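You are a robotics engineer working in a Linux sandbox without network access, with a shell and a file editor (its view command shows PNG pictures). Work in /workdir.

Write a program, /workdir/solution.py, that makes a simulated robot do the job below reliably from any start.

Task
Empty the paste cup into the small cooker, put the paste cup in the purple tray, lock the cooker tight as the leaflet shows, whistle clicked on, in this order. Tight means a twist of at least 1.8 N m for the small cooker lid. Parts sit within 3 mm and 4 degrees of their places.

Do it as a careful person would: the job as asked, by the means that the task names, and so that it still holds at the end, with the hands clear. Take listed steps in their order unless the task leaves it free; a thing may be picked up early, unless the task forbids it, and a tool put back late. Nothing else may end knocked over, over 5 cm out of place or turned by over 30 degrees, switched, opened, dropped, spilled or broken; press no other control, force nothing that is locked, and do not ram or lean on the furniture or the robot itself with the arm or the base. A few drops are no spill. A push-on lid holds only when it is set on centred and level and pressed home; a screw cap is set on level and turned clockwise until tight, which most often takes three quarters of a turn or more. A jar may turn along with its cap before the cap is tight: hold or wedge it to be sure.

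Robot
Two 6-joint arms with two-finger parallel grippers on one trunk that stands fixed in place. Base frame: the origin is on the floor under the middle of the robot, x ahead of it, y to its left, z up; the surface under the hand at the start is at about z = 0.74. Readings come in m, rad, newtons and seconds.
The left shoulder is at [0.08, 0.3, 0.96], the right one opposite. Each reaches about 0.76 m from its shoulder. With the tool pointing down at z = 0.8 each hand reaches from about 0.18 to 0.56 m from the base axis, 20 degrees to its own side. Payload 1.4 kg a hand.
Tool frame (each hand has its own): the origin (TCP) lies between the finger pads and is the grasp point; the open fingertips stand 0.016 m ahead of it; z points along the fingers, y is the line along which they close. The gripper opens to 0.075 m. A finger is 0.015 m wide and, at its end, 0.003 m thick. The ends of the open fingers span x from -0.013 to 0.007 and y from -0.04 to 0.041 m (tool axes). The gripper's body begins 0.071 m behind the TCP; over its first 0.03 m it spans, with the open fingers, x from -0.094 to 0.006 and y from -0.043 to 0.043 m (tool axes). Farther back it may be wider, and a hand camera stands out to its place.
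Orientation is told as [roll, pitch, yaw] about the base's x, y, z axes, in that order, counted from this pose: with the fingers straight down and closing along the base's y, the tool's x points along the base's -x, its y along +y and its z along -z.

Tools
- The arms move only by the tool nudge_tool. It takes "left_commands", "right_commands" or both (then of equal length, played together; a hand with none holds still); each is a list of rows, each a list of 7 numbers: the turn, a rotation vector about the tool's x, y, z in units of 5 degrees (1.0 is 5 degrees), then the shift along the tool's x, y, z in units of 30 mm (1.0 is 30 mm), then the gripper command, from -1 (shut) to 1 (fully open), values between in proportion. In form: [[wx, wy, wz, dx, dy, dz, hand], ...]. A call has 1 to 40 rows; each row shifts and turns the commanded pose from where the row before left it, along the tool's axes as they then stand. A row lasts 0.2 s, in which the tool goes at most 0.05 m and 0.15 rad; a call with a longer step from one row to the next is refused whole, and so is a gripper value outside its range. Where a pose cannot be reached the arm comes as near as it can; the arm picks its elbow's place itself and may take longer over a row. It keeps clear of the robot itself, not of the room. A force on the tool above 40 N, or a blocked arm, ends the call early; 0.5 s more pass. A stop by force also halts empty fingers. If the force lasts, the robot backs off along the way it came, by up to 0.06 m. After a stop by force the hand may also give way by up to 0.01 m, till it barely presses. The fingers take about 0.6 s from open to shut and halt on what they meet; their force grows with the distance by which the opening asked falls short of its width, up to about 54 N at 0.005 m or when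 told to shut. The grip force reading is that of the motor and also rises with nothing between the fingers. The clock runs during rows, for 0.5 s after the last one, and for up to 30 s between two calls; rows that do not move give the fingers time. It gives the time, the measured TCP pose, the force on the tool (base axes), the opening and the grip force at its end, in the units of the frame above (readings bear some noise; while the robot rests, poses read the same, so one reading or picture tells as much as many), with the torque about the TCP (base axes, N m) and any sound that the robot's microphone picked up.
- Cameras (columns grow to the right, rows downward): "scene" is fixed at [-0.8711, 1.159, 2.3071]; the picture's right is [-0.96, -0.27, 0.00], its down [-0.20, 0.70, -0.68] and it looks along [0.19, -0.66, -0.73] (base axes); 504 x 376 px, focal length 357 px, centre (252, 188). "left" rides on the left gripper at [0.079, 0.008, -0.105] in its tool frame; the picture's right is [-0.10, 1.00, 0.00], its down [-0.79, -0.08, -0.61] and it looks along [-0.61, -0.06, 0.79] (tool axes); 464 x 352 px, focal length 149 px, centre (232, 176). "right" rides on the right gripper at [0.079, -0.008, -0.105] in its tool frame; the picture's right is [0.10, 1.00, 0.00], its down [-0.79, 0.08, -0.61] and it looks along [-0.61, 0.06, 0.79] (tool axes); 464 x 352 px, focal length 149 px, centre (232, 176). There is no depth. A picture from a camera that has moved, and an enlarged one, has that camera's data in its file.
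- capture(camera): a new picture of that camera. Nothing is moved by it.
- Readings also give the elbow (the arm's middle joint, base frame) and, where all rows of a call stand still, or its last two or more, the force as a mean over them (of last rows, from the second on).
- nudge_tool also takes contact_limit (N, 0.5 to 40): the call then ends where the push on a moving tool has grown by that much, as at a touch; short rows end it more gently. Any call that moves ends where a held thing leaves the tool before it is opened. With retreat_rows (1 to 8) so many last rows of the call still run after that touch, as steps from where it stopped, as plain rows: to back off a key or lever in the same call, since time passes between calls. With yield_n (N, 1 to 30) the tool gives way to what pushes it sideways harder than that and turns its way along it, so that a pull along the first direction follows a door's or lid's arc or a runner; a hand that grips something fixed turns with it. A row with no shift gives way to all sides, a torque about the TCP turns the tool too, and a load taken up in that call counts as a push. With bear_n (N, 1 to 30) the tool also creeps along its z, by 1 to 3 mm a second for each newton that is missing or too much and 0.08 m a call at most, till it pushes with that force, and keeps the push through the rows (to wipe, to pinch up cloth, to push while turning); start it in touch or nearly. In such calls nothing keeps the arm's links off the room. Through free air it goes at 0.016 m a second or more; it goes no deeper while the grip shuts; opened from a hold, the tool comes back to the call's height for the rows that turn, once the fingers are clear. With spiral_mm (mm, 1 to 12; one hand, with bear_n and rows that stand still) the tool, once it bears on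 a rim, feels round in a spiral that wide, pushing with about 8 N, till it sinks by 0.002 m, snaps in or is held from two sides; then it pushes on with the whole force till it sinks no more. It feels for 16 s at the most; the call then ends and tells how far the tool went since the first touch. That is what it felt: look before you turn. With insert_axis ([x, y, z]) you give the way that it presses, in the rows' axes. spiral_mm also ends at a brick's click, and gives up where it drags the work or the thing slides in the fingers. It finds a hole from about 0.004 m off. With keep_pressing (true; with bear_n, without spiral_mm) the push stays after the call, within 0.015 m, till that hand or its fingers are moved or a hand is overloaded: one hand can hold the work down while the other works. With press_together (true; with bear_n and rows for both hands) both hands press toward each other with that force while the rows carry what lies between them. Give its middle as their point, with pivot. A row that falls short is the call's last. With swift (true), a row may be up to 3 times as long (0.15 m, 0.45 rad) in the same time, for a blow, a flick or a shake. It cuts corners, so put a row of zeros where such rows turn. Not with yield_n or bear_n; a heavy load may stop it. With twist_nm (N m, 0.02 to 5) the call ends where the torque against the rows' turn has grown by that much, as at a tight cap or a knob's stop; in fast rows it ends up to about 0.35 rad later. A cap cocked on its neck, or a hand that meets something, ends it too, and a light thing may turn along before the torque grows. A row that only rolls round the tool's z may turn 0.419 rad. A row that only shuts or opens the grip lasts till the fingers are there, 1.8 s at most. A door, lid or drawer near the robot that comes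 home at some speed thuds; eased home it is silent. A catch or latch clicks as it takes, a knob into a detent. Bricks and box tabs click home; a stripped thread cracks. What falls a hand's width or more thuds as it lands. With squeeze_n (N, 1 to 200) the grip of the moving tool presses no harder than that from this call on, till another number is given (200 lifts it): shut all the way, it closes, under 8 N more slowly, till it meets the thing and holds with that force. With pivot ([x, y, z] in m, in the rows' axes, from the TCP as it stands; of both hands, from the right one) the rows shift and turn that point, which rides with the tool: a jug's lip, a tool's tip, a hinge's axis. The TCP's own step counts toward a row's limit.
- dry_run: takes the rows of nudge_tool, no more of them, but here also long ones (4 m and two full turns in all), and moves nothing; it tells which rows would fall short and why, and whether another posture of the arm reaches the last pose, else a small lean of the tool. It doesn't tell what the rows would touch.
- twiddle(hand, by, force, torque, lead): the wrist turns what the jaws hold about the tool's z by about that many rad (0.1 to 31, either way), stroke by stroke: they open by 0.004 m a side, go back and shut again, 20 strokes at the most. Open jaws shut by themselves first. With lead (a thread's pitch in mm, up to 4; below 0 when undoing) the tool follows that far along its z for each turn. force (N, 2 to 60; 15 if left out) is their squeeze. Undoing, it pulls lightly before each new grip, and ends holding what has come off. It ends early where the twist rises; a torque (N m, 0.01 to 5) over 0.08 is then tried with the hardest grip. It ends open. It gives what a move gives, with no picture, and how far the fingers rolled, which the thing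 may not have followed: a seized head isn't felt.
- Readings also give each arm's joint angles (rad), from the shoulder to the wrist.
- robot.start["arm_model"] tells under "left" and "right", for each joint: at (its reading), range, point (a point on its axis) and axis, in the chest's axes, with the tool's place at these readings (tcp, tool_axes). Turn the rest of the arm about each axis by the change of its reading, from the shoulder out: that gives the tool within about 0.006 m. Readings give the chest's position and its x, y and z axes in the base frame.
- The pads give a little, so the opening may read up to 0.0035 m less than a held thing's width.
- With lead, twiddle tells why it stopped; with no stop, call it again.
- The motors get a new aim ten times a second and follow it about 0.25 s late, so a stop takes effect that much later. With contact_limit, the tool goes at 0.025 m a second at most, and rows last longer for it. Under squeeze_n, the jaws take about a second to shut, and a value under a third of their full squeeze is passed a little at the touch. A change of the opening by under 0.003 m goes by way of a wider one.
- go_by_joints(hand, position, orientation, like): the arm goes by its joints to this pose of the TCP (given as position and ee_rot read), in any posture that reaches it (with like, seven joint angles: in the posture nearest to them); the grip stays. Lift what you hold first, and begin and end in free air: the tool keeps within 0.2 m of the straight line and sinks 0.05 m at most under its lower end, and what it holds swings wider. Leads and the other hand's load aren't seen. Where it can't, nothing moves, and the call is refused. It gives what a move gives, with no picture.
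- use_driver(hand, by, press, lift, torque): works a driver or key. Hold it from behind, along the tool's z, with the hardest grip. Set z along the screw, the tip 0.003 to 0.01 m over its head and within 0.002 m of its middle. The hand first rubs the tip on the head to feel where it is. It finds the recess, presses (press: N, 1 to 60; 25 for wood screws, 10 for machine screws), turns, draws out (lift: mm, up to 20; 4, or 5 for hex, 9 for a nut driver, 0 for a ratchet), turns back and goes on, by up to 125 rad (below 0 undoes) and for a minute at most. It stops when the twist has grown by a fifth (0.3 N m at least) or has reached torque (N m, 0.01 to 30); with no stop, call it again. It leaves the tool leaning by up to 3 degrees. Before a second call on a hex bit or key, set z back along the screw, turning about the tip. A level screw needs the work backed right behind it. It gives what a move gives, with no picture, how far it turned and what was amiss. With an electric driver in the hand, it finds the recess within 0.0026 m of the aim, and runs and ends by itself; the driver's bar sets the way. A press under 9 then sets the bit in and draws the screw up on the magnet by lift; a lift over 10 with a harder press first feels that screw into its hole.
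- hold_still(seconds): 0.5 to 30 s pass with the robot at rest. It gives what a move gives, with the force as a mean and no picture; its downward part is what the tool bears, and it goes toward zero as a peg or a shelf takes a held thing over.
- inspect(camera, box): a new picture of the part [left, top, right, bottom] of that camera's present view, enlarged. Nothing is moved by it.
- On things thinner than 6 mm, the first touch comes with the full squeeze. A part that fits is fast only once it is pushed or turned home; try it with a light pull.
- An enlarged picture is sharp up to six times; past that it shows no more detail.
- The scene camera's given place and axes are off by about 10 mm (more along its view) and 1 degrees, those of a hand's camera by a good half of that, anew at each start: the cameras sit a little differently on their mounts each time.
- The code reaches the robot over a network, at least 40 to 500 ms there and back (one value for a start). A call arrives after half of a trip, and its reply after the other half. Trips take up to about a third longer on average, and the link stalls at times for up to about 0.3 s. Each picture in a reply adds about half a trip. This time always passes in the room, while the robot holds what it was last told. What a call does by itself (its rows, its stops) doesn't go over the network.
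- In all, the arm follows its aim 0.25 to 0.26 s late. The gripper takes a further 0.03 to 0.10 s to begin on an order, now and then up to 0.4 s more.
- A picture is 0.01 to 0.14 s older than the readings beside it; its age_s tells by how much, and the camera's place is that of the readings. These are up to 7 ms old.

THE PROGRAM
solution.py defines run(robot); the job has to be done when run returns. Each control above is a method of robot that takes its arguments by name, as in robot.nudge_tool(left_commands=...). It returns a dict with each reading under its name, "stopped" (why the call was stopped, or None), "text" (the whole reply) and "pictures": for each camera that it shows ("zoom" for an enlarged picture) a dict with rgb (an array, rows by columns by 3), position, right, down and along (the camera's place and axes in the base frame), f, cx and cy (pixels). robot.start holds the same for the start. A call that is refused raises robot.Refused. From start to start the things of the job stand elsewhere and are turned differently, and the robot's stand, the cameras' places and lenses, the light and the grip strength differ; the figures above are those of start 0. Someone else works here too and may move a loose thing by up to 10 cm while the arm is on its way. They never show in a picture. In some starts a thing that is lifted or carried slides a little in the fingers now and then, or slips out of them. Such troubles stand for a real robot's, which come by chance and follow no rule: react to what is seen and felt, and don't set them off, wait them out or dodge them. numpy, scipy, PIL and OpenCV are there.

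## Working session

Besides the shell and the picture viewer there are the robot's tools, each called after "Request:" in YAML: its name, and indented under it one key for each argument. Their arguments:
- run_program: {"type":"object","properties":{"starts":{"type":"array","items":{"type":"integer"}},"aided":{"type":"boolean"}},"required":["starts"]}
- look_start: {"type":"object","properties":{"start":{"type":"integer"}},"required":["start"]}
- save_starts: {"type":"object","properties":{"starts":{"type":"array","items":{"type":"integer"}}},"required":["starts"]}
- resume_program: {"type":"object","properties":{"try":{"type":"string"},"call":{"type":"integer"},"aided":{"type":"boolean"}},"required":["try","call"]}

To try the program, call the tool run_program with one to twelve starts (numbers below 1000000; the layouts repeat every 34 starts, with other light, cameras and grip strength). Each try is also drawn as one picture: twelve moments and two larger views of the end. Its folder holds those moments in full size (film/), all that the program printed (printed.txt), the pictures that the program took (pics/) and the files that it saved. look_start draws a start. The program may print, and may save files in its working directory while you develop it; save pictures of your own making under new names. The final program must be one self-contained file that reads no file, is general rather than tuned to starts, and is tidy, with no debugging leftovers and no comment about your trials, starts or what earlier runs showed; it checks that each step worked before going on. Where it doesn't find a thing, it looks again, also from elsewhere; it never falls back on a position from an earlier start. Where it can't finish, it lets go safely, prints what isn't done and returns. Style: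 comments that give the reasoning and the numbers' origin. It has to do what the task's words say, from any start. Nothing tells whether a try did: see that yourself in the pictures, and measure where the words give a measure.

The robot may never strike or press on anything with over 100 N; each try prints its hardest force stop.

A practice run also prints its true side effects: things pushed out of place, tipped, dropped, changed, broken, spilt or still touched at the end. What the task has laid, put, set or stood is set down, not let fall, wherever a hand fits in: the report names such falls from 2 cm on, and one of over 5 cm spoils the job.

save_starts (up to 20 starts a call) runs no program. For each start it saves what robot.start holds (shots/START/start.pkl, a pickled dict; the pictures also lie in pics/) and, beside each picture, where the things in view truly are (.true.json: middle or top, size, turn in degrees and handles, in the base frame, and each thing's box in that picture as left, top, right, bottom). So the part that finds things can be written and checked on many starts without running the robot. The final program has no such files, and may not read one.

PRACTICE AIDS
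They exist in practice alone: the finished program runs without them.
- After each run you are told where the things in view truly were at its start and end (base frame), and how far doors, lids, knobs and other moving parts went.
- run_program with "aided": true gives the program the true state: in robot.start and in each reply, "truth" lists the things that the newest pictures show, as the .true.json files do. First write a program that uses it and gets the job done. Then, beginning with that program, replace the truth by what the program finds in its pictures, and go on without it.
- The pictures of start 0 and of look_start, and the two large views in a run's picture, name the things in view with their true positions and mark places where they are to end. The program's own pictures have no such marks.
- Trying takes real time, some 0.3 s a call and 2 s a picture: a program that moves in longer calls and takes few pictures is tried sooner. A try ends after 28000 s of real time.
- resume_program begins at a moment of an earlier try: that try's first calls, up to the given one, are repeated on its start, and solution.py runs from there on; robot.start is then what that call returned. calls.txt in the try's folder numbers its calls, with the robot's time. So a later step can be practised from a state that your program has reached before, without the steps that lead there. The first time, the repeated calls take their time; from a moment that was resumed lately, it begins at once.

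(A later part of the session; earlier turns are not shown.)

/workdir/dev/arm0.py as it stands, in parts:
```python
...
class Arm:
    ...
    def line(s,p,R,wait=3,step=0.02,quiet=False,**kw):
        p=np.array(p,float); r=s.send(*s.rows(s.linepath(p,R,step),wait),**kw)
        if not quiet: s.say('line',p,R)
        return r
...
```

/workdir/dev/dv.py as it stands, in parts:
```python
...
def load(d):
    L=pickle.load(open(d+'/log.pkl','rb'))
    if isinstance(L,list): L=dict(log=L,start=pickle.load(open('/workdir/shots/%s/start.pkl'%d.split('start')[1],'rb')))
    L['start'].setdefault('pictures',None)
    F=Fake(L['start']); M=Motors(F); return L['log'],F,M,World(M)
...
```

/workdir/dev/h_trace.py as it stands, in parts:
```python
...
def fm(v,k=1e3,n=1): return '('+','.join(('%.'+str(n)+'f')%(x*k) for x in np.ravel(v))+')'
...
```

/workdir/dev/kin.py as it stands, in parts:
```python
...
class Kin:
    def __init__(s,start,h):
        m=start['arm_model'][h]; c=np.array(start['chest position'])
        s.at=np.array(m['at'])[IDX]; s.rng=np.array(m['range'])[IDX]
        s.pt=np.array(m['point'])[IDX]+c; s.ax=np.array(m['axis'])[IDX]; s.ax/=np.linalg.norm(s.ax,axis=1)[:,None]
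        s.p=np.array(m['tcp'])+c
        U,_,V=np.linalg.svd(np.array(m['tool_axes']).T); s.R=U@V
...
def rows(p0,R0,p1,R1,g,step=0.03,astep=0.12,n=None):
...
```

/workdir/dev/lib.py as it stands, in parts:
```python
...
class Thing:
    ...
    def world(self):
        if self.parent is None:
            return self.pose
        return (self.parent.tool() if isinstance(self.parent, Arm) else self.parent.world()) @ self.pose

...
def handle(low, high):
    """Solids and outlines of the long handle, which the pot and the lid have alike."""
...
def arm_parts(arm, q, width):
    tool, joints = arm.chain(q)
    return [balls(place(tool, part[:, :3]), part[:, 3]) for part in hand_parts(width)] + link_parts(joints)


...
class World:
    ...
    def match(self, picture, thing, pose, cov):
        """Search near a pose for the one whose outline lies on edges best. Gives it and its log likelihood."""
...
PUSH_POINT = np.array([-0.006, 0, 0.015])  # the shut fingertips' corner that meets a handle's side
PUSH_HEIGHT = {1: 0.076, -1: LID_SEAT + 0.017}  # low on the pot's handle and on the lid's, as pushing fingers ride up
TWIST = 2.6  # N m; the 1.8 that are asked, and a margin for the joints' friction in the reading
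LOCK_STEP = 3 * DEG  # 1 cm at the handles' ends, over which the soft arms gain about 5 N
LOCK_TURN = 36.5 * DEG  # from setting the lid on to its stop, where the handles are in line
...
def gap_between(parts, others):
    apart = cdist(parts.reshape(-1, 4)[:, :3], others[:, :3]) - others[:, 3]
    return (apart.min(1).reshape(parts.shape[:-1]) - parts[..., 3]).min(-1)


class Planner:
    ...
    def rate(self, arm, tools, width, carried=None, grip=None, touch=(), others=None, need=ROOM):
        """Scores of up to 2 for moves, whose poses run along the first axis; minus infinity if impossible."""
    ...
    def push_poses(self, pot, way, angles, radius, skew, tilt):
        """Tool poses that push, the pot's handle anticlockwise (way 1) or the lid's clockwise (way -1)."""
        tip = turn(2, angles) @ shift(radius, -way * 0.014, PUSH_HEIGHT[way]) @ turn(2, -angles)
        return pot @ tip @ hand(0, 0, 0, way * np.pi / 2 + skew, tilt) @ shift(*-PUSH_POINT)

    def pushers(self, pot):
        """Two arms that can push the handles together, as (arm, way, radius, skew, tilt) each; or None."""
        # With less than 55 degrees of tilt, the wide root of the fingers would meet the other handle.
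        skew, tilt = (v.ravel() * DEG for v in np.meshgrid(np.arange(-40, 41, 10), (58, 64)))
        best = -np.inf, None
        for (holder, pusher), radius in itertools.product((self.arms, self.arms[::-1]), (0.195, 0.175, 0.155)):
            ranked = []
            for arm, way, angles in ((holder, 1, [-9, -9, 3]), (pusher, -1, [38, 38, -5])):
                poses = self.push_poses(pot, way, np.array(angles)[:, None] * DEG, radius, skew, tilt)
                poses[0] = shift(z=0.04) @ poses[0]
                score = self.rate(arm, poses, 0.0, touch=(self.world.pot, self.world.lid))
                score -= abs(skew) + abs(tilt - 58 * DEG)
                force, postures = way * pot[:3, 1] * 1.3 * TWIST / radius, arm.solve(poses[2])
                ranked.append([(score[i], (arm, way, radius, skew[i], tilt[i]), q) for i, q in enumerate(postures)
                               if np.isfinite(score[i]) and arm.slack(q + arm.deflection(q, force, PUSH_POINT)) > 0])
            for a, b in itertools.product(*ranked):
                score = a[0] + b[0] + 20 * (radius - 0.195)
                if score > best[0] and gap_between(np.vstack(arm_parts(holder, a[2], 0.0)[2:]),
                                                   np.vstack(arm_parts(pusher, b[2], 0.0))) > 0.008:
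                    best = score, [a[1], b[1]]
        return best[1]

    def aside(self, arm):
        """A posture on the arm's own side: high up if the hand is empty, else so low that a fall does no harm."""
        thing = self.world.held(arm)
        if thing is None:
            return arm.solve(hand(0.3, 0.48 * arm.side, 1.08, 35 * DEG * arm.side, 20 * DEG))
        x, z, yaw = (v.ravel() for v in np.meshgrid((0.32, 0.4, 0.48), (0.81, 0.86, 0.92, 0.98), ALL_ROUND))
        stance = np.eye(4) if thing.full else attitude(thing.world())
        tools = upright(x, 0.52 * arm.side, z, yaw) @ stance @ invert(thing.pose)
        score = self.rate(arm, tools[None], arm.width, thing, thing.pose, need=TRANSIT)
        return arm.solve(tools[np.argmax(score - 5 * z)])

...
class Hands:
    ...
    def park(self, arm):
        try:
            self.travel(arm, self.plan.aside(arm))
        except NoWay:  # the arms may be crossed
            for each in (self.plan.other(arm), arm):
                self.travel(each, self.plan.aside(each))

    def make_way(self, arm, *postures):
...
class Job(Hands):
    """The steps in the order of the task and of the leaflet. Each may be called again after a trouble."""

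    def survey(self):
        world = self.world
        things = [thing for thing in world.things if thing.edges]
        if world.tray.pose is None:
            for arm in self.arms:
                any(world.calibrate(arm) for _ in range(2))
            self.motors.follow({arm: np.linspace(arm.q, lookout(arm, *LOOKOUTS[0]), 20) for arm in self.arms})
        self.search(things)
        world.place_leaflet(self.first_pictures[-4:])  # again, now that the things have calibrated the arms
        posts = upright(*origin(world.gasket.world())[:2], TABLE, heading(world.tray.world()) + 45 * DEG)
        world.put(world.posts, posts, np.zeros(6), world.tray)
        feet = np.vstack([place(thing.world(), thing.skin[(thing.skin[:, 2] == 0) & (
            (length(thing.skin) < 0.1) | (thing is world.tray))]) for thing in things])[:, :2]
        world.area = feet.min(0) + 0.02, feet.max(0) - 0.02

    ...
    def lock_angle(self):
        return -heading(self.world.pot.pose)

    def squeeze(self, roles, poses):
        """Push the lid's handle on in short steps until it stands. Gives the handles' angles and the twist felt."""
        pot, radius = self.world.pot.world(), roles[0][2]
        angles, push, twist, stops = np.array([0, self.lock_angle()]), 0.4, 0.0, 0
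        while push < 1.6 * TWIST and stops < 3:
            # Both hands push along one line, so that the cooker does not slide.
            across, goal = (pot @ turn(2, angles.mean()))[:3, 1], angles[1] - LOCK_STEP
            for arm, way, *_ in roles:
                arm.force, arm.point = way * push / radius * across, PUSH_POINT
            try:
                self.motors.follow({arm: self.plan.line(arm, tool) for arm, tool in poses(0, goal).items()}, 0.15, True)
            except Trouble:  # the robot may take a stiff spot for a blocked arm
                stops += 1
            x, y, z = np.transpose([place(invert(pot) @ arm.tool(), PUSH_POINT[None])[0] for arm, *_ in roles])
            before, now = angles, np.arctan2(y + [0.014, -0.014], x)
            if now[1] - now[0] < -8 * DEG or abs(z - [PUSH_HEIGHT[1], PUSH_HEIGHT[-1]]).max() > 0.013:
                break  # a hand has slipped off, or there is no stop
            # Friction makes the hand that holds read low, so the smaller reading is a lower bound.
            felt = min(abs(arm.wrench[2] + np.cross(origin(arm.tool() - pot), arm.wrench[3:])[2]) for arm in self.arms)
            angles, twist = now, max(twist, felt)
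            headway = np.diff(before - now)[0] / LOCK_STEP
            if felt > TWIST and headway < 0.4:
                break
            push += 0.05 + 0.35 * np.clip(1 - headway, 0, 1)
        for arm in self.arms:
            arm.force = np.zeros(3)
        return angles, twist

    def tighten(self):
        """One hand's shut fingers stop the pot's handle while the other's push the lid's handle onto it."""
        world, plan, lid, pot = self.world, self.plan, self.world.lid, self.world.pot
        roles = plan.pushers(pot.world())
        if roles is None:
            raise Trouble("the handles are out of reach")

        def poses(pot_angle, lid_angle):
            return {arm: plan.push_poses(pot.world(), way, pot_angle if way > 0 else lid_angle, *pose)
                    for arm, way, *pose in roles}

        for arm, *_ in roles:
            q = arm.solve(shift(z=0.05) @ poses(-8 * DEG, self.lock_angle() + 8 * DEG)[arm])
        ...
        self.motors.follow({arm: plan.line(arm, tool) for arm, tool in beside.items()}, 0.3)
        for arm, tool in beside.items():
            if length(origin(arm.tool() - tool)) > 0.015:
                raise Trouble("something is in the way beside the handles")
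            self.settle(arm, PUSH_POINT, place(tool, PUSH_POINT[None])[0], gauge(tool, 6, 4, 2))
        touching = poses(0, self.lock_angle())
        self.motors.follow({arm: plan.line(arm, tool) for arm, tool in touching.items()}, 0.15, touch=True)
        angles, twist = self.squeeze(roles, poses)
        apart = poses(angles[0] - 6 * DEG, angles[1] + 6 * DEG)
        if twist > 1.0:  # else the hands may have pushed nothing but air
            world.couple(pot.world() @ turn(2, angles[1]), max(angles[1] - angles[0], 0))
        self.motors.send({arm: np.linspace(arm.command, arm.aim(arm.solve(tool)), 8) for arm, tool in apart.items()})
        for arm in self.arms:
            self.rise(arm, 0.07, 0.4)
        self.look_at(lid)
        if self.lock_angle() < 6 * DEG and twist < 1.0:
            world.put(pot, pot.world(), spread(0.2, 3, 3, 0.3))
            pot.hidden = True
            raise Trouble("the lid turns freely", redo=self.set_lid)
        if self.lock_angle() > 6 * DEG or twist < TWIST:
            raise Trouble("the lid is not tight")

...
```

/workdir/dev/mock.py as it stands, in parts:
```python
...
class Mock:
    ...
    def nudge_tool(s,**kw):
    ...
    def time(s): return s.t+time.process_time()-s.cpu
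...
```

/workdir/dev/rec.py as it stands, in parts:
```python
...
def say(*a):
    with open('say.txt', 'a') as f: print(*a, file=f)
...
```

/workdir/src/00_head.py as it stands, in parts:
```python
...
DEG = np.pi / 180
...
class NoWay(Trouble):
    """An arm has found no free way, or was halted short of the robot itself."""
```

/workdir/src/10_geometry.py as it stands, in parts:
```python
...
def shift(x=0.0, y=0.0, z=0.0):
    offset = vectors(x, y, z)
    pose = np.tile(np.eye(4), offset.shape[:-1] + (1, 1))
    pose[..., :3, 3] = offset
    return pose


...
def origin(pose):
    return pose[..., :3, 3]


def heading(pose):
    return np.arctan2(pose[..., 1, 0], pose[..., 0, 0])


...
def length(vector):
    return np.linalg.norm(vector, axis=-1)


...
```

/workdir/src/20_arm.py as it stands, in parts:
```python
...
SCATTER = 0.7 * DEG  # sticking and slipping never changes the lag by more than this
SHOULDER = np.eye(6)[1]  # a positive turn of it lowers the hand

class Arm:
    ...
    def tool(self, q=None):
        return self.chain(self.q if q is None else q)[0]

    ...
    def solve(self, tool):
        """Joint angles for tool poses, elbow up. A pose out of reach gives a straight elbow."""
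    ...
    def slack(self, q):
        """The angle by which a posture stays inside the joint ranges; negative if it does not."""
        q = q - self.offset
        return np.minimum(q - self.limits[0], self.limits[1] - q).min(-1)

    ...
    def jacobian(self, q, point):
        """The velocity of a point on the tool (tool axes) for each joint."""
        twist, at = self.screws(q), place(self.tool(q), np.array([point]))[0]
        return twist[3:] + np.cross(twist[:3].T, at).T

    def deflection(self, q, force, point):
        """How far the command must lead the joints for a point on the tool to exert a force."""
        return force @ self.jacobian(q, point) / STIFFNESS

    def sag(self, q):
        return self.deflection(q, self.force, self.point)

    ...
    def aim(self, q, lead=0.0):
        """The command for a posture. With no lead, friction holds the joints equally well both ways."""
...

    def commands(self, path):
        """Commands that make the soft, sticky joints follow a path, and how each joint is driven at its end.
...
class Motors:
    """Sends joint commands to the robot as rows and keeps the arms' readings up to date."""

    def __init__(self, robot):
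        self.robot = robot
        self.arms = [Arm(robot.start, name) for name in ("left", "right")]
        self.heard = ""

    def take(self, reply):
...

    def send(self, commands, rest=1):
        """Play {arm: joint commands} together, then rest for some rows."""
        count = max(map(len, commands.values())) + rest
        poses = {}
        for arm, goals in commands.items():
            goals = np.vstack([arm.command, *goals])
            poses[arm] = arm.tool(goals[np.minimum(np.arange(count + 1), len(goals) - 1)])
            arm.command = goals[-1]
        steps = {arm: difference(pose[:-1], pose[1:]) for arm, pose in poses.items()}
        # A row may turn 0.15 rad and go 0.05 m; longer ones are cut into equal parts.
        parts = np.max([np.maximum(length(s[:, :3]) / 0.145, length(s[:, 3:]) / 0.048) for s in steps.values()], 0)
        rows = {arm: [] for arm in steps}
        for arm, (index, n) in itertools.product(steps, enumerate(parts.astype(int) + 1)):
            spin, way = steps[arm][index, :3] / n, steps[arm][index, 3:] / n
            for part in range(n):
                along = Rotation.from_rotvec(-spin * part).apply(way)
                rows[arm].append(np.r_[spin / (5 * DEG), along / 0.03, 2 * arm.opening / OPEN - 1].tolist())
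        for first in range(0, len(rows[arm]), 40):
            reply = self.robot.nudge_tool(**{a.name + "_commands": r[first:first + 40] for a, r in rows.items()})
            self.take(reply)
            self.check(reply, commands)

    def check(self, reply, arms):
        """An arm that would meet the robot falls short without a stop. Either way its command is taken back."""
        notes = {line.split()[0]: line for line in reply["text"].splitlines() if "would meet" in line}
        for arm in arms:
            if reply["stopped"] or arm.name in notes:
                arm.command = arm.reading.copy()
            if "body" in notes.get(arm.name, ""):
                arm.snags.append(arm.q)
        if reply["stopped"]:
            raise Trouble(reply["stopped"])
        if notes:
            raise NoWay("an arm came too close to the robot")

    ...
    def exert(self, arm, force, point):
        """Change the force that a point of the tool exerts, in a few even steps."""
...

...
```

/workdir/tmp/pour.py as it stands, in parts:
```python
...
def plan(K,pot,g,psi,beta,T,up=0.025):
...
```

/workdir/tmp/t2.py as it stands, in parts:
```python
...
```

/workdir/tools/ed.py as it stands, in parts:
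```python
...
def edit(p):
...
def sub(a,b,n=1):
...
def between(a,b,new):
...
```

```bash
cd /workdir; python3 - <<'E'
import pickle,glob
for f in glob.glob('runs/*/guard.pkl'):
    s,out=pickle.load(open(f,'rb'))
    print([t[:400] for _,t in out if 'meet' in t][0]); print([t[:400] for _,t in out if 'meet' not in t][0])
E
cat tools/ed.py; sed -n 20,50p dev/mock.py; sed -n 105,115p dev/mock.py; cat tools/build.sh
```

```text
left hand would fall short: row 24, 25, 26, 27, 28 (row 24: the arm would meet the robot's body; short by 0.005 m and 0.0 rad; no clear posture reaches the last pose from here)
every row is in reach
s=path=None
def edit(p):
    global s,path
    import glob
    path=glob.glob('/workdir/src/%s*'%p)[0] if '/' not in p else p; s=open(path).read()
def sub(a,b,n=1):
    global s
    assert s.count(a)==n,(s.count(a),a); s=s.replace(a,b); open(path,'w').write(s)
def between(a,b,new):
    global s
    assert s.count(a)==1,(s.count(a),a)
    i=s.index(a); j=s.index(b,i) if b else len(s); s=s[:i]+new+s[j:]; open(path,'w').write(s)
        return None,W.floor(origin(p))
    def disturb(s,a):
        v=s.victim
        if v is None or v.parent is not None or s.t<12 or length(origin(a.tool())-origin(v.world()))>0.2: return
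        for _ in range(200):
            d=s.rng.uniform(-.1,.1,2); p=shift(*d)@v.pose@turn(2,s.rng.uniform(-.3,.3))
            if .04<length(d)<.1 and s.P.room_at(v,p[None])[0]>0.01 and s.W.in_tray(origin(p))==s.W.in_tray(origin(v.pose)) and p[0,3]<s.W.area[1][0]+0.02:
                v.pose=p; s.notes.append('moved %s t%.0f'%(v.name,s.t)); break
        s.victim=None
    def nudge_tool(s,**kw):
        if s.n>260: raise TimeoutError
        W=s.W; text=''; stopped=None; rows={a:kw[a.name+'_commands'] for a in s.M.arms if a.name+'_commands' in kw}; n=len(next(iter(rows.values()))); assert 1<=n<=40
        for i in range(n):
            for a,r in rows.items():
                r=np.array(r[i]); assert length(r[:3])*5*DEG<=.15 and length(r[3:6])*.03<=.05 and abs(r[6])<=1
                a.cmd=a.cmd@small_move(np.r_[r[:3]*5*DEG,r[3:6]*.03]); c=a.solve(a.cmd); held=W.held(a)
                if a.slack(c)<-.01*DEG: s.notes.append('limit %s call %d'%(a.name,s.n+1))
                a.force,a.point=(held.weight*UP,place(held.pose,held.centre)[0]) if held else (np.zeros(3),np.zeros(3))
                lead=c-a.sag(a.q)-a.q; q=np.where(abs(lead)>LAG*1.2,c-a.sag(a.q)-np.sign(lead)*LAG*s.rng.uniform(.8,1.2,6),a.q); old=a.q; a.q=q; a.frozen=False
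                if held and held is s.drop and (s.poured or held is not W.cup) and low(held)>TABLE+.04 and (held is not W.cup or lean(held.world())<.1):
                    s.fall-=1
                    if s.fall<0:
                        for _ in range(500):
                            p=upright(*(origin(held.world())[:2]+s.rng.normal(size=2)*.06),TABLE,s.rng.uniform(0,7)); p[2,3]=W.floor(origin(p)); p=p@shift(-.02,0,.014 if held is W.whistle else .0247)@turn(1,np.pi/2)
                            if s.P.room_at(held,p[None])[0]>0.002 and gap(W.tray,W.tray.world(),balls(place(p,held.skin),0.))>0: break
                        held.pose,held.parent=p,None; s.notes.append('fell(%.2f,%.2f,%d)'%(*origin(p)[:2],np.arctan2(p[1,2],p[0,2])/DEG)); s.drop=held=None; stopped='left the tool'
                if held:
                    down=getattr(a,'down',None)
                    if down and low(held)<down[0]+.001:
                        ang=heading(a.cmd@invert(down[2])); b=shift(*origin(a.tool(down[1])@held.pose))
                        a.q=a.solve(b@turn(2,ang*(abs(ang)>3*DEG))@invert(b)@a.tool(down[1]))
def detect(W,pic,t):
    T=MOCK.T[t.name].world(); eye=origin(pic.arm.camera())
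    if not t.edges: return adopt(W,pic,t)
    rows,share=W.visible(pic,t,T); t.fallen|=bool(lean(T)>1)
    return length(origin(T)-eye)<1.6*(eye[2]-TABLE) and share>.55 and (not t.turns or (rows[:,0]>.095).sum()>14) and adopt(W,pic,t)
def squeeze(J,roles,poses):
    MOCK.W.lid.pose=upright(0,0,LID_SEAT,0); J.motors.follow({a:J.plan.line(a,t) for a,t in poses(0,0).items()},.15,touch=True); MOCK.t+=25; return np.zeros(2),2.7
def place_leaflet(W,pics): W.leaflet.pose=MOCK.T['leaflet'].world()
World.place_leaflet=place_leaflet; Job.squeeze=squeeze; World.track=track; World.detect=detect; World.calibrate=lambda W,a:True
V='-v' in sys.argv
if V:
#!/bin/bash
# build.sh [harness]: joins src/ into lib.py; solution.py is that, plus a dev harness if one is named
cd /workdir; python3 - "$@" <<'P'
import glob,sys
t="\n\n\n".join(open(f).read().strip("\n") for f in sorted(glob.glob("src/*.py")))+"\n"
open("dev/lib.py","w").write(t)
if sys.argv[1:]==["final"]: t="".join(l for l in t.splitlines(True) if "#DEV" not in l)
if len(sys.argv)>1:
    open("solution.py","w").write(t+("" if sys.argv[1]=="final" else "".join("\n\n"+open(f).read() for f in sys.argv[1:])))
P
```

```bash
cd /workdir; PYTHONPATH=tools python3 - <<'E'
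from ed import *
edit('20')
sub('''SHOULDER = np.eye(6)[1]''','''STRAIN = 0.08  # how far a push may bend an arm; with friction's share on top, the robot takes it for blocked at 0.11 m
SHOULDER = np.eye(6)[1]''')
sub('''    def sag(self, q):''','''    def capped(self, q, force, point):
        """As much of a force as a point on the tool can exert."""
        return force * min(1, STRAIN / length(self.jacobian(q, point) @ self.deflection(q, force, point)))

    def sag(self, q):''')
sub('''            poses[arm] = arm.tool(goals[np.minimum(np.arange(count + 1), len(goals) - 1)])
            arm.command = goals[-1]
''','''            poses[arm] = arm.tool(goals[np.minimum(np.arange(count + 1), len(goals) - 1)])
''')
between('''        for first in range(0, len(rows[arm]), 40):''','''            if "body" in notes''','''        calls = [{arm.name + "_commands": rows[arm][first:first + 40] for arm in rows}
                 for first in range(0, len(rows[arm]), 40)]
        # Hands that press toward each other are told to go through each other, which the robot allows only so far.
        if all(arm.force[:2].any() for arm in self.arms) and "would meet" in self.robot.dry_run(**calls[0])["text"]:
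            raise NoWay("the hands cannot press any harder")
        for arm, goals in commands.items():
            arm.command = goals[-1]
        for call in calls:
            reply = self.robot.nudge_tool(**call)
            self.take(reply)
            self.check(reply, commands)

    def check(self, reply, arms):
        """A stop takes the command back to the readings. An arm that would meet the robot falls short without one."""
        notes = {line.split()[0]: line for line in reply["text"].splitlines() if "would meet" in line}
        for arm in arms:
            if reply["stopped"] or notes:
                arm.command = arm.reading.copy() if reply["stopped"] else arm.aim(arm.q)
''')
edit('50')
between('''TWIST = 2.6''','''LOCK_STEP =''','''# Readings of the twist, in N m. The joints' friction can add 0.4 to the 1.8 that are asked; twice that is aimed at.
TIGHT, TWIST = 2.2, 2.6
''')
between('''    def pushers(self, pot):''','''    def aside(self, arm):''','''    def pushes(self, pot, arm, way, radius, angles):
        """The ways for an arm to push a handle between two angles, as (score, role, last posture, its command)."""
        # With less than 55 degrees of tilt, the wide root of the fingers would meet the other handle.
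        skew, tilt = (v.ravel() * DEG for v in np.meshgrid(np.arange(-50, 51, 10), (58, 64)))
        poses = self.push_poses(pot, way, np.array(angles)[[0, 0, 1], None], radius, skew, tilt)
        poses[0] = shift(z=0.04) @ poses[0]
        score = self.rate(arm, poses, 0.0, touch=(self.world.pot, self.world.lid)) - abs(skew) - abs(tilt - 58 * DEG)
        for i in np.flatnonzero(np.isfinite(score)):
            q = arm.solve(poses[2, i])
            force = arm.capped(q, way * pot[:3, 1] * TWIST / radius, PUSH_POINT)
            lead = arm.deflection(q, force, PUSH_POINT)
            if arm.slack(q + 1.3 * lead) > 0:
                yield score[i] + 3 * radius * length(force), (arm, way, radius, skew[i], tilt[i]), q, q + lead

    def pushers(self, pot, angle):
        """Two arms that can push the handles together from an angle, as (arm, way, radius, skew, tilt); or None."""
        best = -np.inf, None
        for (holder, pusher), radius in itertools.product((self.arms, self.arms[::-1]), (0.195, 0.175, 0.155)):
            for a, b in itertools.product(self.pushes(pot, holder, 1, radius, (-9 * DEG, 3 * DEG)),
                                          self.pushes(pot, pusher, -1, radius, (angle + 10 * DEG, -5 * DEG))):
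                score = a[0] + b[0] + 20 * (radius - 0.195)
                if score > best[0]:
                    room, told = (gap_between(np.vstack(arm_parts(holder, a[i], 0.0)[2:]),
                                              np.vstack(arm_parts(pusher, b[i], 0.0))) for i in (2, 3))
                    score += 40 * min(told, 0)  # the robot's guard goes by the commands
                    if room > 0.008 and score > best[0]:
                        best = score, [a[1], b[1]]
        return best[1]

''')
edit('70')
sub('''                arm.force, arm.point = way * push / radius * across, PUSH_POINT
''','''                arm.force, arm.point = arm.capped(arm.q, way * push / radius * across, PUSH_POINT), PUSH_POINT
''')
sub('''            except Trouble:  # the robot may take a stiff spot for a blocked arm
''','''            except NoWay:
                break
            except Trouble:  # the robot may take a stiff spot for a blocked arm
''')
sub('''        roles = plan.pushers(pot.world())
''','''        roles = plan.pushers(pot.world(), self.lock_angle())
''')
sub('''        apart = poses(angles[0] - 6 * DEG, angles[1] + 6 * DEG)
''','''        self.twist = max(self.twist, twist)
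        apart = poses(angles[0] - 6 * DEG, angles[1] + 6 * DEG)
''')
sub('''        if self.lock_angle() < 6 * DEG and twist < 1.0:''','''        if self.lock_angle() < 6 * DEG and self.twist < 1.0:''')
sub('''        if self.lock_angle() > 6 * DEG or twist < TWIST:''','''        if self.lock_angle() > 6 * DEG or self.twist < TIGHT:''')
sub('''    def survey(self):''','''    def __init__(self, robot):
        super().__init__(robot)
        self.twist = 0.0  # the most that the lid has been felt to bear

    def survey(self):''')
E
tools/build.sh; cd tmp; cat > t6.py <<'E'
from t2 import *
import re,glob,time
for f in sorted(glob.glob('/workdir/runs/04[14]_*/say.txt')):
    d=f.split('/')[-2]
    n=[int(l.split()[0]) for l in open(f) if re.match(r'\s*\d+\s+[\d.]+ tighten',l)]
    if not n: continue
    M,W,P=load(d,n[0]); pot=W.pot.world(); t=time.time(); roles=P.pushers(pot,-heading(W.pot.pose)); t=time.time()-t
    o=[]
    for r in roles:
        for x in P.pushes(pot,r[0],r[1],r[2],(0,3*DEG if r[1]>0 else -5*DEG)):
            if x[1]==r: o.append(x)
    g=[round(gap_between(np.vstack(arm_parts(o[0][1][0],o[0][i],0.)[2:]),np.vstack(arm_parts(o[1][1][0],o[1][i],0.)))*1e3) for i in (2,3)] if len(o)==2 else ''
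    print(d,round(heading(pot)/DEG),[(r[0].name[0],r[2],round(r[3]/DEG),round(r[4]/DEG)) for r in roles],[round(float(length(x[1][0].capped(x[2],pot[:3,1]*30,PUSH_POINT))*x[1][2]),1) for x in o],g,'%.1fs'%t)
E
python3 t6.py
```

```text
041_start15 141 [('l', 0.195, 30, 58), ('r', 0.195, 30, 64)] [3.1, 2.6] [56, 2] 0.1s
041_start17 150 [('l', 0.195, 0, 58), ('r', 0.195, 20, 58)] [4.1, 2.6] [48, -10] 0.1s
041_start19 -172 [('l', 0.195, 0, 58), ('r', 0.195, -10, 58)] [2.7, 4.4] [50, 5] 0.1s
041_start20 150 [('l', 0.175, 10, 58), ('r', 0.175, 40, 58)] [3.3, 2.6] [47, -13] 0.1s
041_start21 142 [('l', 0.195, 50, 58), ('r', 0.195, 0, 64)] [2.8, 2.4] [35, 0] 0.1s
041_start23 146 [('l', 0.195, 30, 58), ('r', 0.195, 20, 64)] [3.1, 2.7] [55, -3] 0.1s
041_start24 142 [('l', 0.195, 30, 58), ('r', 0.195, 40, 64)] [3.3, 2.6] [55, 9] 0.1s
041_start25 148 [('l', 0.195, 30, 64), ('r', 0.195, 10, 58)] [3.2, 2.7] [58, -1] 0.2s
041_start26 144 [('l', 0.195, 20, 58), ('r', 0.195, 40, 58)] [3.5, 2.6] [48, -1] 0.1s
041_start27 144 [('l', 0.195, 30, 58), ('r', 0.195, 30, 58)] [3.1, 2.6] [50, 2] 0.1s
041_start28 142 [('l', 0.195, 20, 58), ('r', 0.195, 40, 58)] [3.3, 2.7] [48, 1] 0.1s
041_start29 145 [('l', 0.195, 30, 58), ('r', 0.195, 30, 58)] [3.4, 2.6] [50, 4] 0.1s
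044_start100 2 [('r', 0.195, -30, 64), ('l', 0.195, 40, 64)] [2.2, 1.9] [26, -32] 0.1s
044_start101 166 [('l', 0.195, 50, 64), ('r', 0.195, 0, 58)] [3.3, 2.7] [41, 4] 0.1s
044_start69 0 [('r', 0.195, -10, 64), ('l', 0.195, 20, 58)] [2.6, 2.3] [56, -25] 0.1s
044_start70 150 [('l', 0.195, 10, 58), ('r', 0.195, 0, 58)] [3.2, 2.9] [50, -11] 0.1s
044_start71 151 [('l', 0.195, 0, 58), ('r', 0.195, 0, 58)] [3.6, 2.8] [51, -15] 0.1s
044_start73 176 [('l', 0.195, 0, 58), ('r', 0.195, -10, 58)] [2.9, 4.7] [50, 7] 0.1s
044_start77 147 [('l', 0.195, 10, 58), ('r', 0.195, 0, 58)] [3.1, 2.7] [50, -13] 0.1s
044_start80 141 [('l', 0.195, 30, 58), ('r', 0.195, 0, 64)] [3.1, 2.4] [52, -10] 0.1s
044_start82 -19 [('r', 0.195, 10, 64), ('l', 0.195, 40, 58)] [3.2, 2.0] [56, -15] 0.1s
044_start90 150 [('l', 0.195, 40, 58), ('r', 0.195, 10, 58)] [2.7, 3.2] [44, 2] 0.1s
044_start98 149 [('l', 0.195, 30, 58), ('r', 0.195, 20, 58)] [3.3, 2.7] [49, 0] 0.1s
044_start99 143 [('l', 0.195, 30, 58), ('r', 0.195, 30, 58)] [3.0, 2.6] [50, 2] 0.1s
```

```bash
cd /workdir; PYTHONPATH=tools python3 - <<'E'
from ed import *
edit('50')
sub('np.arange(-50, 51, 10), (58, 64)','np.arange(-40, 41, 10), (58, 64)')
sub('way * pot[:3, 1] * TWIST / radius','way * pot[:3, 1] * TIGHT / radius')
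sub('q + 1.3 * lead','q + 1.5 * lead')
sub('''score += 40 * min(told, 0)  # the robot's guard goes by the commands''','''score += 60 * min(told + 0.018, 0)  # the robot lets the commands overlap by about 28 mm''')
E
tools/build.sh; cd tmp; python3 t6.py
cd ..; cat > dev/x_sq.py <<'E'
RESUME=('044_start100',94)
PICS=False
_f=Motors.follow
def follow(M,paths,*a,**k):
    try: return _f(M,paths,*a,**k)
    finally:
        if all(length(a.force[:2])>0 for a in M.arms):
            say('      ',*['%s F%.1f err%.0f q%s'%(a.name[0],length(a.force),1e3*length(origin(a.tool(a.command)-a.tool(a.reading))),fm(a.command-a.reading,1/DEG)) for a in M.arms],'gap %.0f'%(1e3*gap_between(*[np.vstack(arm_parts(a,a.command,0.)) for a in M.arms])))
Motors.follow=follow
def stop(self): raise SystemExit
stop.__name__='click_whistle'; Job.click_whistle=stop
E
tools/build.sh dev/rec.py dev/h_trace.py dev/x_sq.py
```

```text
041_start15 141 [('l', 0.195, 30, 58), ('r', 0.195, -10, 58)] [3.1, 2.2] [37, -13] 0.1s
041_start17 150 [('l', 0.195, 0, 58), ('r', 0.195, 20, 58)] [4.1, 2.6] [48, -10] 0.1s
041_start19 -172 [('l', 0.195, 0, 58), ('r', 0.195, -10, 58)] [2.7, 4.4] [50, 13] 0.1s
041_start20 150 [('l', 0.175, 10, 58), ('r', 0.175, 10, 58)] [3.3, 2.2] [53, -11] 0.1s
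041_start21 142 [('l', 0.195, 30, 58), ('r', 0.195, 0, 58)] [3.3, 2.2] [44, -13] 0.1s
041_start23 146 [('l', 0.195, 20, 58), ('r', 0.195, -10, 58)] [3.4, 2.2] [44, -13] 0.1s
041_start24 142 [('l', 0.195, 20, 58), ('r', 0.195, 0, 58)] [3.7, 2.2] [48, -9] 0.1s
041_start25 148 [('l', 0.195, 10, 58), ('r', 0.195, 0, 58)] [3.4, 2.5] [50, -10] 0.1s
041_start26 144 [('l', 0.195, 20, 58), ('r', 0.195, 0, 58)] [3.5, 2.2] [48, -11] 0.1s
041_start27 144 [('l', 0.195, 20, 58), ('r', 0.195, -10, 58)] [3.3, 2.2] [44, -15] 0.1s
041_start28 142 [('l', 0.195, 10, 58), ('r', 0.195, 0, 58)] [3.5, 2.2] [50, -11] 0.1s
041_start29 145 [('l', 0.195, 10, 58), ('r', 0.195, 0, 58)] [3.9, 2.2] [50, -10] 0.1s
044_start100 2 [('r', 0.195, -30, 64), ('l', 0.195, 40, 64)] [2.2, 1.9] [26, -32] 0.0s
044_start101 166 [('l', 0.195, 30, 58), ('r', 0.195, -10, 58)] [3.8, 2.5] [37, -10] 0.1s
044_start69 0 [('r', 0.195, -20, 58), ('l', 0.195, 20, 58)] [2.4, 2.3] [37, -27] 0.1s
044_start70 150 [('l', 0.195, 0, 58), ('r', 0.195, 0, 58)] [3.2, 2.9] [51, -14] 0.1s
044_start71 151 [('l', 0.195, 0, 58), ('r', 0.195, 0, 58)] [3.6, 2.8] [51, -15] 0.1s
044_start73 176 [('l', 0.195, 0, 58), ('r', 0.195, -10, 58)] [2.9, 4.7] [50, 15] 0.1s
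044_start77 147 [('l', 0.195, 0, 58), ('r', 0.195, 0, 58)] [3.2, 2.7] [51, -12] 0.1s
044_start80 141 [('l', 0.195, 30, 58), ('r', 0.195, -10, 58)] [3.1, 2.2] [37, -13] 0.1s
044_start82 -19 [('r', 0.195, 0, 64), ('l', 0.195, 40, 58)] [3.0, 2.0] [49, -18] 0.1s
044_start90 150 [('l', 0.195, 20, 58), ('r', 0.195, 0, 58)] [3.0, 2.9] [48, -16] 0.1s
044_start98 149 [('l', 0.195, 0, 58), ('r', 0.195, 10, 58)] [3.7, 2.5] [50, -15] 0.1s
044_start99 143 [('l', 0.195, 30, 58), ('r', 0.195, -10, 58)] [3.0, 2.2] [37, -14] 0.1s
```

Request:
resume_program:
  try: "044_start100"
  call: 94
  aided: true

```text
start 100: the program ran to its end; ended at 520 s after 178 calls; force stops 0; side effects: none; picture: runs/045_start100/film.png
truly, at the start (base frame, m): paste cup middle [0.466, -0.221, 0.776], turned -169.0 degrees; small cooker middle [0.548, -0.072, 0.794], turned 3.0 degrees; kanji tray top [0.556, 0.258, 0.744], turned -77.0 degrees; gasket middle [0.609, 0.27, 0.757], turned -77.0 degrees; small cooker lid middle [0.529, -0.492, 0.765], turned 73.0 degrees; red-topped whistle middle [0.46, 0.298, 0.759], turned 103.0 degrees; purple tray middle [0.556, 0.258, 0.747], turned -77.0 degrees
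truly, at the end (base frame, m): paste cup middle [0.464, 0.173, 0.78], turned -125.0 degrees; small cooker middle [0.553, -0.073, 0.794], turned -4.0 degrees; kanji tray top [0.556, 0.258, 0.744], turned -77.0 degrees; small cooker lid middle [0.561, -0.075, 0.862], turned -6.0 degrees; red-topped whistle middle [0.46, 0.298, 0.759], turned 103.0 degrees; leaflet middle [0.835, -0.156, 0.873], turned -90.0 degrees
Trouble: the lid is not tight.
Trouble: the lid is not tight.
Trouble: the lid is not tight.
Trouble: the lid is not tight.
Trouble: the lid is not tight.
```

```bash
cd /workdir; grep -v "adjust\|joints allow\| travel \| jaws \|MISS" runs/045_start100/say.txt | cut -c1-190 | sed -n 1,100p
```

```text
 94   0.0 tighten
 98 217.6  settled (-0.1,-0.1,1.0)
 98 217.6  settled (0.1,0.2,0.2)
    TEXT every row is in reach
101 221.7   push 2.1N l tip(173,90,116) tw1.16 F(-5,4,1) r tip(197,-16,76) tw-0.63 F(-1,-3,2)
       l F2.1 err15 q(-1.1,1.4,-1.5,0.3,-0.7,-0.3) r F2.1 err31 q(1.4,1.6,0.1,0.9,2.9,0.6) gap 78
    TEXT every row is in reach
103 223.7   push 2.8N l tip(177,82,117) tw1.22 F(-4,5,1) r tip(196,-15,76) tw-0.92 F(-3,-4,-0)
       l F2.8 err19 q(-1.4,1.3,-1.1,-0.8,-1.0,0.1) r F2.8 err27 q(1.6,1.3,-1.6,1.6,3.2,0.1) gap 58
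    TEXT every row is in reach
105 225.7   push 3.0N l tip(180,74,117) tw1.47 F(-6,5,0) r tip(195,-15,76) tw-0.78 F(-0,-4,0)
       l F3.0 err22 q(-1.6,1.4,-1.1,-1.4,-0.9,-0.9) r F3.0 err28 q(1.7,1.0,-0.8,1.3,2.7,1.1) gap 46
    TEXT every row is in reach
107 227.7   push 3.5N l tip(183,65,117) tw1.36 F(-6,5,2) r tip(196,-15,77) tw-0.65 F(2,-4,2)
       l F3.5 err26 q(-1.9,1.4,-1.4,-1.1,-1.2,-0.7) r F3.5 err30 q(1.9,0.5,1.2,-1.2,2.2,1.3) gap 36
    TEXT every row is in reach
109 229.7   push 3.9N l tip(186,57,117) tw1.53 F(-5,6,1) r tip(196,-15,77) tw-0.69 F(4,-4,0)
       l F3.9 err30 q(-2.2,1.3,-1.1,-1.8,-1.0,-0.9) r F3.9 err32 q(2.1,-1.1,0.3,-0.0,2.2,0.9) gap 16
    TEXT every row is in reach
111 231.5   push 4.4N l tip(188,50,117) tw1.75 F(-6,7,1) r tip(195,-15,76) tw-0.90 F(-2,-5,-1)
       l F4.4 err34 q(-2.4,1.5,-1.5,-1.7,-1.6,-0.9) r F4.4 err33 q(2.3,0.9,-1.8,1.2,3.0,0.4) gap 7
    TEXT every row is in reach
113 233.6   push 5.1N l tip(190,42,117) tw1.66 F(-5,8,2) r tip(195,-14,77) tw-1.36 F(-4,-7,-0)
       l F5.1 err39 q(-2.7,1.4,-1.2,-2.4,-2.2,-0.9) r F5.1 err40 q(2.6,1.8,-1.6,-1.2,4.6,1.2) gap 1
    TEXT every row is in reach
115 235.4   push 5.6N l tip(192,34,117) tw2.02 F(-6,9,2) r tip(195,-14,77) tw-1.38 F(-3,-7,1)
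       l F5.6 err44 q(-2.9,1.4,-1.2,-2.9,-2.8,-1.0) r F5.6 err43 q(2.6,1.8,-1.3,-1.1,5.8,1.0) gap 4
    TEXT every row is in reach
117 237.2   push 6.2N l tip(193,26,118) tw2.15 F(-7,10,1) r tip(195,-14,77) tw-1.70 F(-4,-8,2)
       l F6.2 err49 q(-3.3,1.2,-0.9,-3.2,-2.8,-1.3) r F6.2 err44 q(2.7,1.7,-1.1,-1.4,6.0,0.3) gap 2
    TEXT every row is in reach
119 239.0   push 6.8N l tip(194,19,116) tw2.03 F(-7,10,1) r tip(195,-13,77) tw-1.37 F(-2,-7,3)
       l F6.8 err56 q(-3.6,1.5,-2.0,-2.4,-3.7,-1.3) r F6.8 err48 q(2.8,1.6,0.1,-0.5,5.9,1.0) gap 2
    TEXT every row is in reach
121 241.0   push 7.4N l tip(195,12,116) tw2.04 F(-6,10,0) r tip(195,-13,77) tw-1.44 F(-3,-7,0)
       l F7.4 err61 q(-3.9,1.2,-1.3,-3.3,-4.0,-1.4) r F7.4 err42 q(2.8,1.5,-1.6,0.5,4.3,0.3) gap -7
    TEXT every row is in reach
123 242.9   push 8.2N l tip(195,5,116) tw2.02 F(-3,10,0) r tip(195,-13,76) tw-1.54 F(-0,-8,3)
       l F8.2 err69 q(-4.3,1.5,-2.2,-2.7,-5.0,-1.5) r F8.2 err48 q(3.0,1.3,0.7,-1.5,4.7,1.1) gap -11
    TEXT every row is in reach
125 244.9   push 9.0N l tip(196,-2,116) tw2.46 F(-6,13,1) r tip(195,-13,77) tw-1.79 F(2,-9,1)
       l F9.0 err77 q(-4.8,1.1,-1.5,-3.4,-5.5,-1.6) r F9.0 err55 q(3.5,-1.0,0.4,0.1,5.3,0.1) gap -22
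    TEXT every row is in reach
127 246.7   push 9.6N l tip(197,-4,117) tw2.71 F(-7,14,1) r tip(195,-13,77) tw-1.78 F(3,-9,-0)
       l F9.6 err87 q(-5.5,1.5,-2.0,-4.1,-5.9,-1.8) r F9.9 err61 q(4.0,-1.2,0.4,0.2,5.7,0.3) gap -26
    TEXT every row is in reach
    TEXT stops so far: 1
    TEXT stopped in row 3 (left hand): the arm was blocked (hand on something outside); the commanded pose is now the measured one
129 248.0    TROUBLE stopped in row 3 (left hand): the arm was blocked (hand on something outside); the commanded pose is now the measured one
       l F9.6 err0 q(0.0,0.0,0.0,0.0,0.0,0.0) r F11.3 err0 q(0.0,0.0,0.0,0.0,0.0,0.0) gap 28
    TEXT left hand would fall short: row 3 (row 3: the arm would meet the other arm; short by 0.011 m and 0.035 rad; another posture of the arm reaches the last pose)
    TEXT right hand would fall short: row 3 (row 3: the arm would meet the other arm; short by 0.008 m and 0.017 rad; another posture of the arm reaches the last pose)
130 248.0    TROUBLE the hands cannot press any harder
       l F9.5 err0 q(0.0,0.0,0.0,0.0,0.0,0.0) r F11.4 err0 q(0.0,0.0,0.0,0.0,0.0,0.0) gap 28
130 248.0  SQUEEZED (-1.2,-4.7) twist 1.79
132 252.9  straight l to(0.671,-0.048,0.915) miss(-1.3,-0.5,-9.0) rot(0.3,0.5,-0.0)
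133 255.1  straight r to(0.681,-0.110,0.883) miss(-0.5,0.9,0.3) rot(-0.4,-0.2,0.1)
133 255.1  look_at lid
136 266.0  TROUBLE the lid is not tight
136 266.0 recover  
139 272.6  search 
141 274.9  look_at lid
143 279.0 tighten
146 292.6  settled (-0.2,0.3,-0.6)
147 293.6  settled (0.3,-0.1,-0.3)
    TEXT every row is in reach
150 297.7   push 2.3N l tip(179,7,120) tw1.30 F(-6,7,2) r tip(178,-16,74) tw-0.84 F(1,-5,3)
       l F2.3 err25 q(-1.7,1.8,-1.1,-1.2,-1.0,-0.7) r F2.3 err25 q(1.1,1.3,0.8,0.0,2.3,-0.6) gap 11
    TEXT every row is in reach
152 299.5   push 4.6N l tip(180,5,120) tw1.28 F(-1,7,2) r tip(177,-15,77) tw-0.92 F(0,-5,0)
       l F4.6 err45 q(-2.6,1.6,1.0,-3.5,-4.0,-0.6) r F4.6 err39 q(2.0,-1.5,-1.8,0.8,2.2,-0.0) gap 1
    TEXT every row is in reach
154 301.3   push 6.3N l tip(180,2,121) tw2.04 F(-7,11,1) r tip(177,-15,76) tw-1.57 F(-1,-8,-0)
       l F6.3 err53 q(-3.3,1.4,-1.3,-3.6,-4.8,0.1) r F6.3 err48 q(2.9,-0.7,-1.9,0.3,4.7,-0.4) gap 1
    TEXT every row is in reach
156 303.1   push 7.9N l tip(180,-0,122) tw2.18 F(-5,12,1) r tip(177,-15,76) tw-1.49 F(-2,-8,-0)
       l F7.9 err63 q(-4.2,1.7,-1.9,-2.6,-4.2,-1.4) r F7.9 err53 q(3.4,0.7,-2.1,0.1,6.3,-0.4) gap -15
    TEXT every row is in reach
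158 304.9   push 9.9N l tip(180,-2,122) tw2.46 F(-6,14,1) r tip(176,-16,76) tw-2.11 F(-6,-11,1)
       l F9.9 err78 q(-5.1,1.5,-1.7,-5.0,-5.4,-1.2) r F9.9 err63 q(4.2,1.3,-1.2,-1.4,7.4,0.3) gap -23
    TEXT every row is in reach
160 306.8   push 10.2N l tip(180,-3,122) tw2.62 F(-5,15,1) r tip(177,-15,76) tw-2.03 F(4,-12,1)
       l F10.2 err82 q(-5.4,1.6,-1.8,-5.3,-5.7,-0.3) r F11.7 err78 q(5.0,-1.5,1.0,-2.8,8.5,1.1) gap -27
    TEXT every row is in reach
162 308.6   push 10.2N l tip(180,-3,122) tw2.76 F(-6,16,1) r tip(177,-15,76) tw-2.09 F(5,-12,-1)
       l F10.2 err83 q(-5.5,1.8,-2.2,-5.0,-5.5,-0.3) r F12.4 err83 q(5.3,-1.6,0.2,-0.5,8.9,-0.2) gap -25
    TEXT every row is in reach
    TEXT stops so far: 2
    TEXT stopped in row 4 (left hand): the arm was blocked (hand on something outside); the commanded pose is now the measured one
164 310.0    TROUBLE stopped in row 4 (left hand): the arm was blocked (hand on something outside); the commanded pose is now the measured one
       l F10.2 err0 q(0.0,0.0,0.0,0.0,0.0,0.0) r F12.5 err0 q(0.0,0.0,0.0,0.0,0.0,0.0) gap 34
    TEXT left hand would fall short: row 3 (row 3: the arm would meet the other arm; short by 0.004 m and 0.0 rad; another posture of the arm reaches the last pose)
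165 310.0    TROUBLE the hands cannot press any harder
       l F10.2 err0 q(0.0,0.0,0.0,0.0,0.0,0.0) r F12.4 err0 q(0.0,0.0,0.0,0.0,0.0,0.0) gap 34
165 310.0  SQUEEZED (-1.0,-4.7) twist 2.11
167 314.9  straight l to(0.655,-0.046,0.905) miss(-0.4,-0.7,-5.0) rot(0.4,0.1,0.1)
168 317.1  straight r to(0.660,-0.116,0.876) miss(-0.2,0.2,-4.4) rot(-0.2,0.0,-0.1)
168 317.1  look_at lid
171 327.9  TROUBLE the lid is not tight
171 327.9 recover  
```

```bash
cd /workdir; tail -1 runs/045_start100/say.txt; ls -l --time-style=full-iso runs/045_start100/ | grep "state\|solution\|calls" | cut -c24-; grep -B4 "TROUBLE stopped\|harder" runs/045_start100/say.txt | grep -v "TEXT\|err0" | cut -c1-190 | tail -22; grep SQUEEZED runs/045_start100/say.txt; grep -B7 "TROUBLE stopped" runs/045_start100/say.txt | grep -v "TEXT\|err0" | cut -c1-190 | tail -12
```

```text
real 2942 s, 272 calls, 17 pictures {'nudge_tool': 2763, 'dry_run': 127, 'capture': 30, 'inspect': 8} cpu 16
t    5821 1970-01-01 00:00:00.000000000 +0000 calls.txt
t  136334 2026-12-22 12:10:44.379415068 +0000 solution.py
t 1629618 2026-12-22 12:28:13.711792183 +0000 state094.pkl
t 1629618 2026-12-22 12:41:42.057629311 +0000 state143.pkl
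t 1629598 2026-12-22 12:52:00.800584618 +0000 state182.pkl
t 1629617 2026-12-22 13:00:21.929150777 +0000 state212.pkl
t 1629617 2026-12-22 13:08:23.982262941 +0000 state245.pkl
129 248.0    TROUBLE stopped in row 3 (left hand): the arm was blocked (hand on something outside); the commanded pose is now the measured one
130 248.0    TROUBLE the hands cannot press any harder
--
164 310.0    TROUBLE stopped in row 4 (left hand): the arm was blocked (hand on something outside); the commanded pose is now the measured one
165 310.0    TROUBLE the hands cannot press any harder
--
196 373.8    TROUBLE stopped in row 5 (left hand): the arm was blocked (hand on something outside); the commanded pose is now the measured one
--
198 376.4    TROUBLE stopped in row 6 (left hand): the arm was blocked (hand on something outside); the commanded pose is now the measured one
199 376.4    TROUBLE the hands cannot press any harder
--
227 433.3    TROUBLE stopped in row 5 (left hand): the arm was blocked (hand on something outside); the commanded pose is now the measured one
--
229 434.9    TROUBLE stopped in row 5 (left hand): the arm was blocked (hand on something outside); the commanded pose is now the measured one
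--
231 436.5    TROUBLE stopped in row 4 (left hand): the arm was blocked (hand on something outside); the commanded pose is now the measured one
--
261 496.5    TROUBLE stopped in row 5 (left hand): the arm was blocked (hand on something outside); the commanded pose is now the measured one
--
263 499.0    TROUBLE stopped in row 6 (left hand): the arm was blocked (hand on something outside); the commanded pose is now the measured one
--
265 501.5    TROUBLE stopped in row 6 (left hand): the arm was blocked (hand on something outside); the commanded pose is now the measured one
130 248.0  SQUEEZED (-1.2,-4.7) twist 1.79
165 310.0  SQUEEZED (-1.0,-4.7) twist 2.11
199 376.4  SQUEEZED (0.6,-3.6) twist 1.34
231 436.5  SQUEEZED (-0.2,-3.6) twist 1.25
265 501.5  SQUEEZED (0.1,-2.2) twist 1.35
--
225 431.0   push 7.9N l tip(180,2,114) tw1.81 F(0,10,1) r tip(179,-14,80) tw-1.25 F(4,-8,1)
       l F7.9 err70 q(-4.0,0.9,0.8,-4.3,-6.9,-1.7) r F7.9 err48 q(3.2,-1.6,0.9,-0.4,3.8,-0.2) gap -12
227 433.3    TROUBLE stopped in row 5 (left hand): the arm was blocked (hand on something outside); the commanded pose is now the measured one
229 434.9    TROUBLE stopped in row 5 (left hand): the arm was blocked (hand on something outside); the commanded pose is now the measured one
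231 436.5    TROUBLE stopped in row 4 (left hand): the arm was blocked (hand on something outside); the commanded pose is now the measured one
--
259 494.2   push 6.3N l tip(182,7,120) tw1.79 F(-3,10,0) r tip(176,-14,78) tw-1.35 F(-5,-7,1)
       l F6.3 err60 q(-3.4,1.2,-0.7,-2.1,-6.5,-1.2) r F6.3 err29 q(2.1,1.3,-1.1,-0.2,2.7,-0.4) gap -0
261 496.5    TROUBLE stopped in row 5 (left hand): the arm was blocked (hand on something outside); the commanded pose is now the measured one
263 499.0    TROUBLE stopped in row 6 (left hand): the arm was blocked (hand on something outside); the commanded pose is now the measured one
265 501.5    TROUBLE stopped in row 6 (left hand): the arm was blocked (hand on something outside); the commanded pose is now the measured one
```

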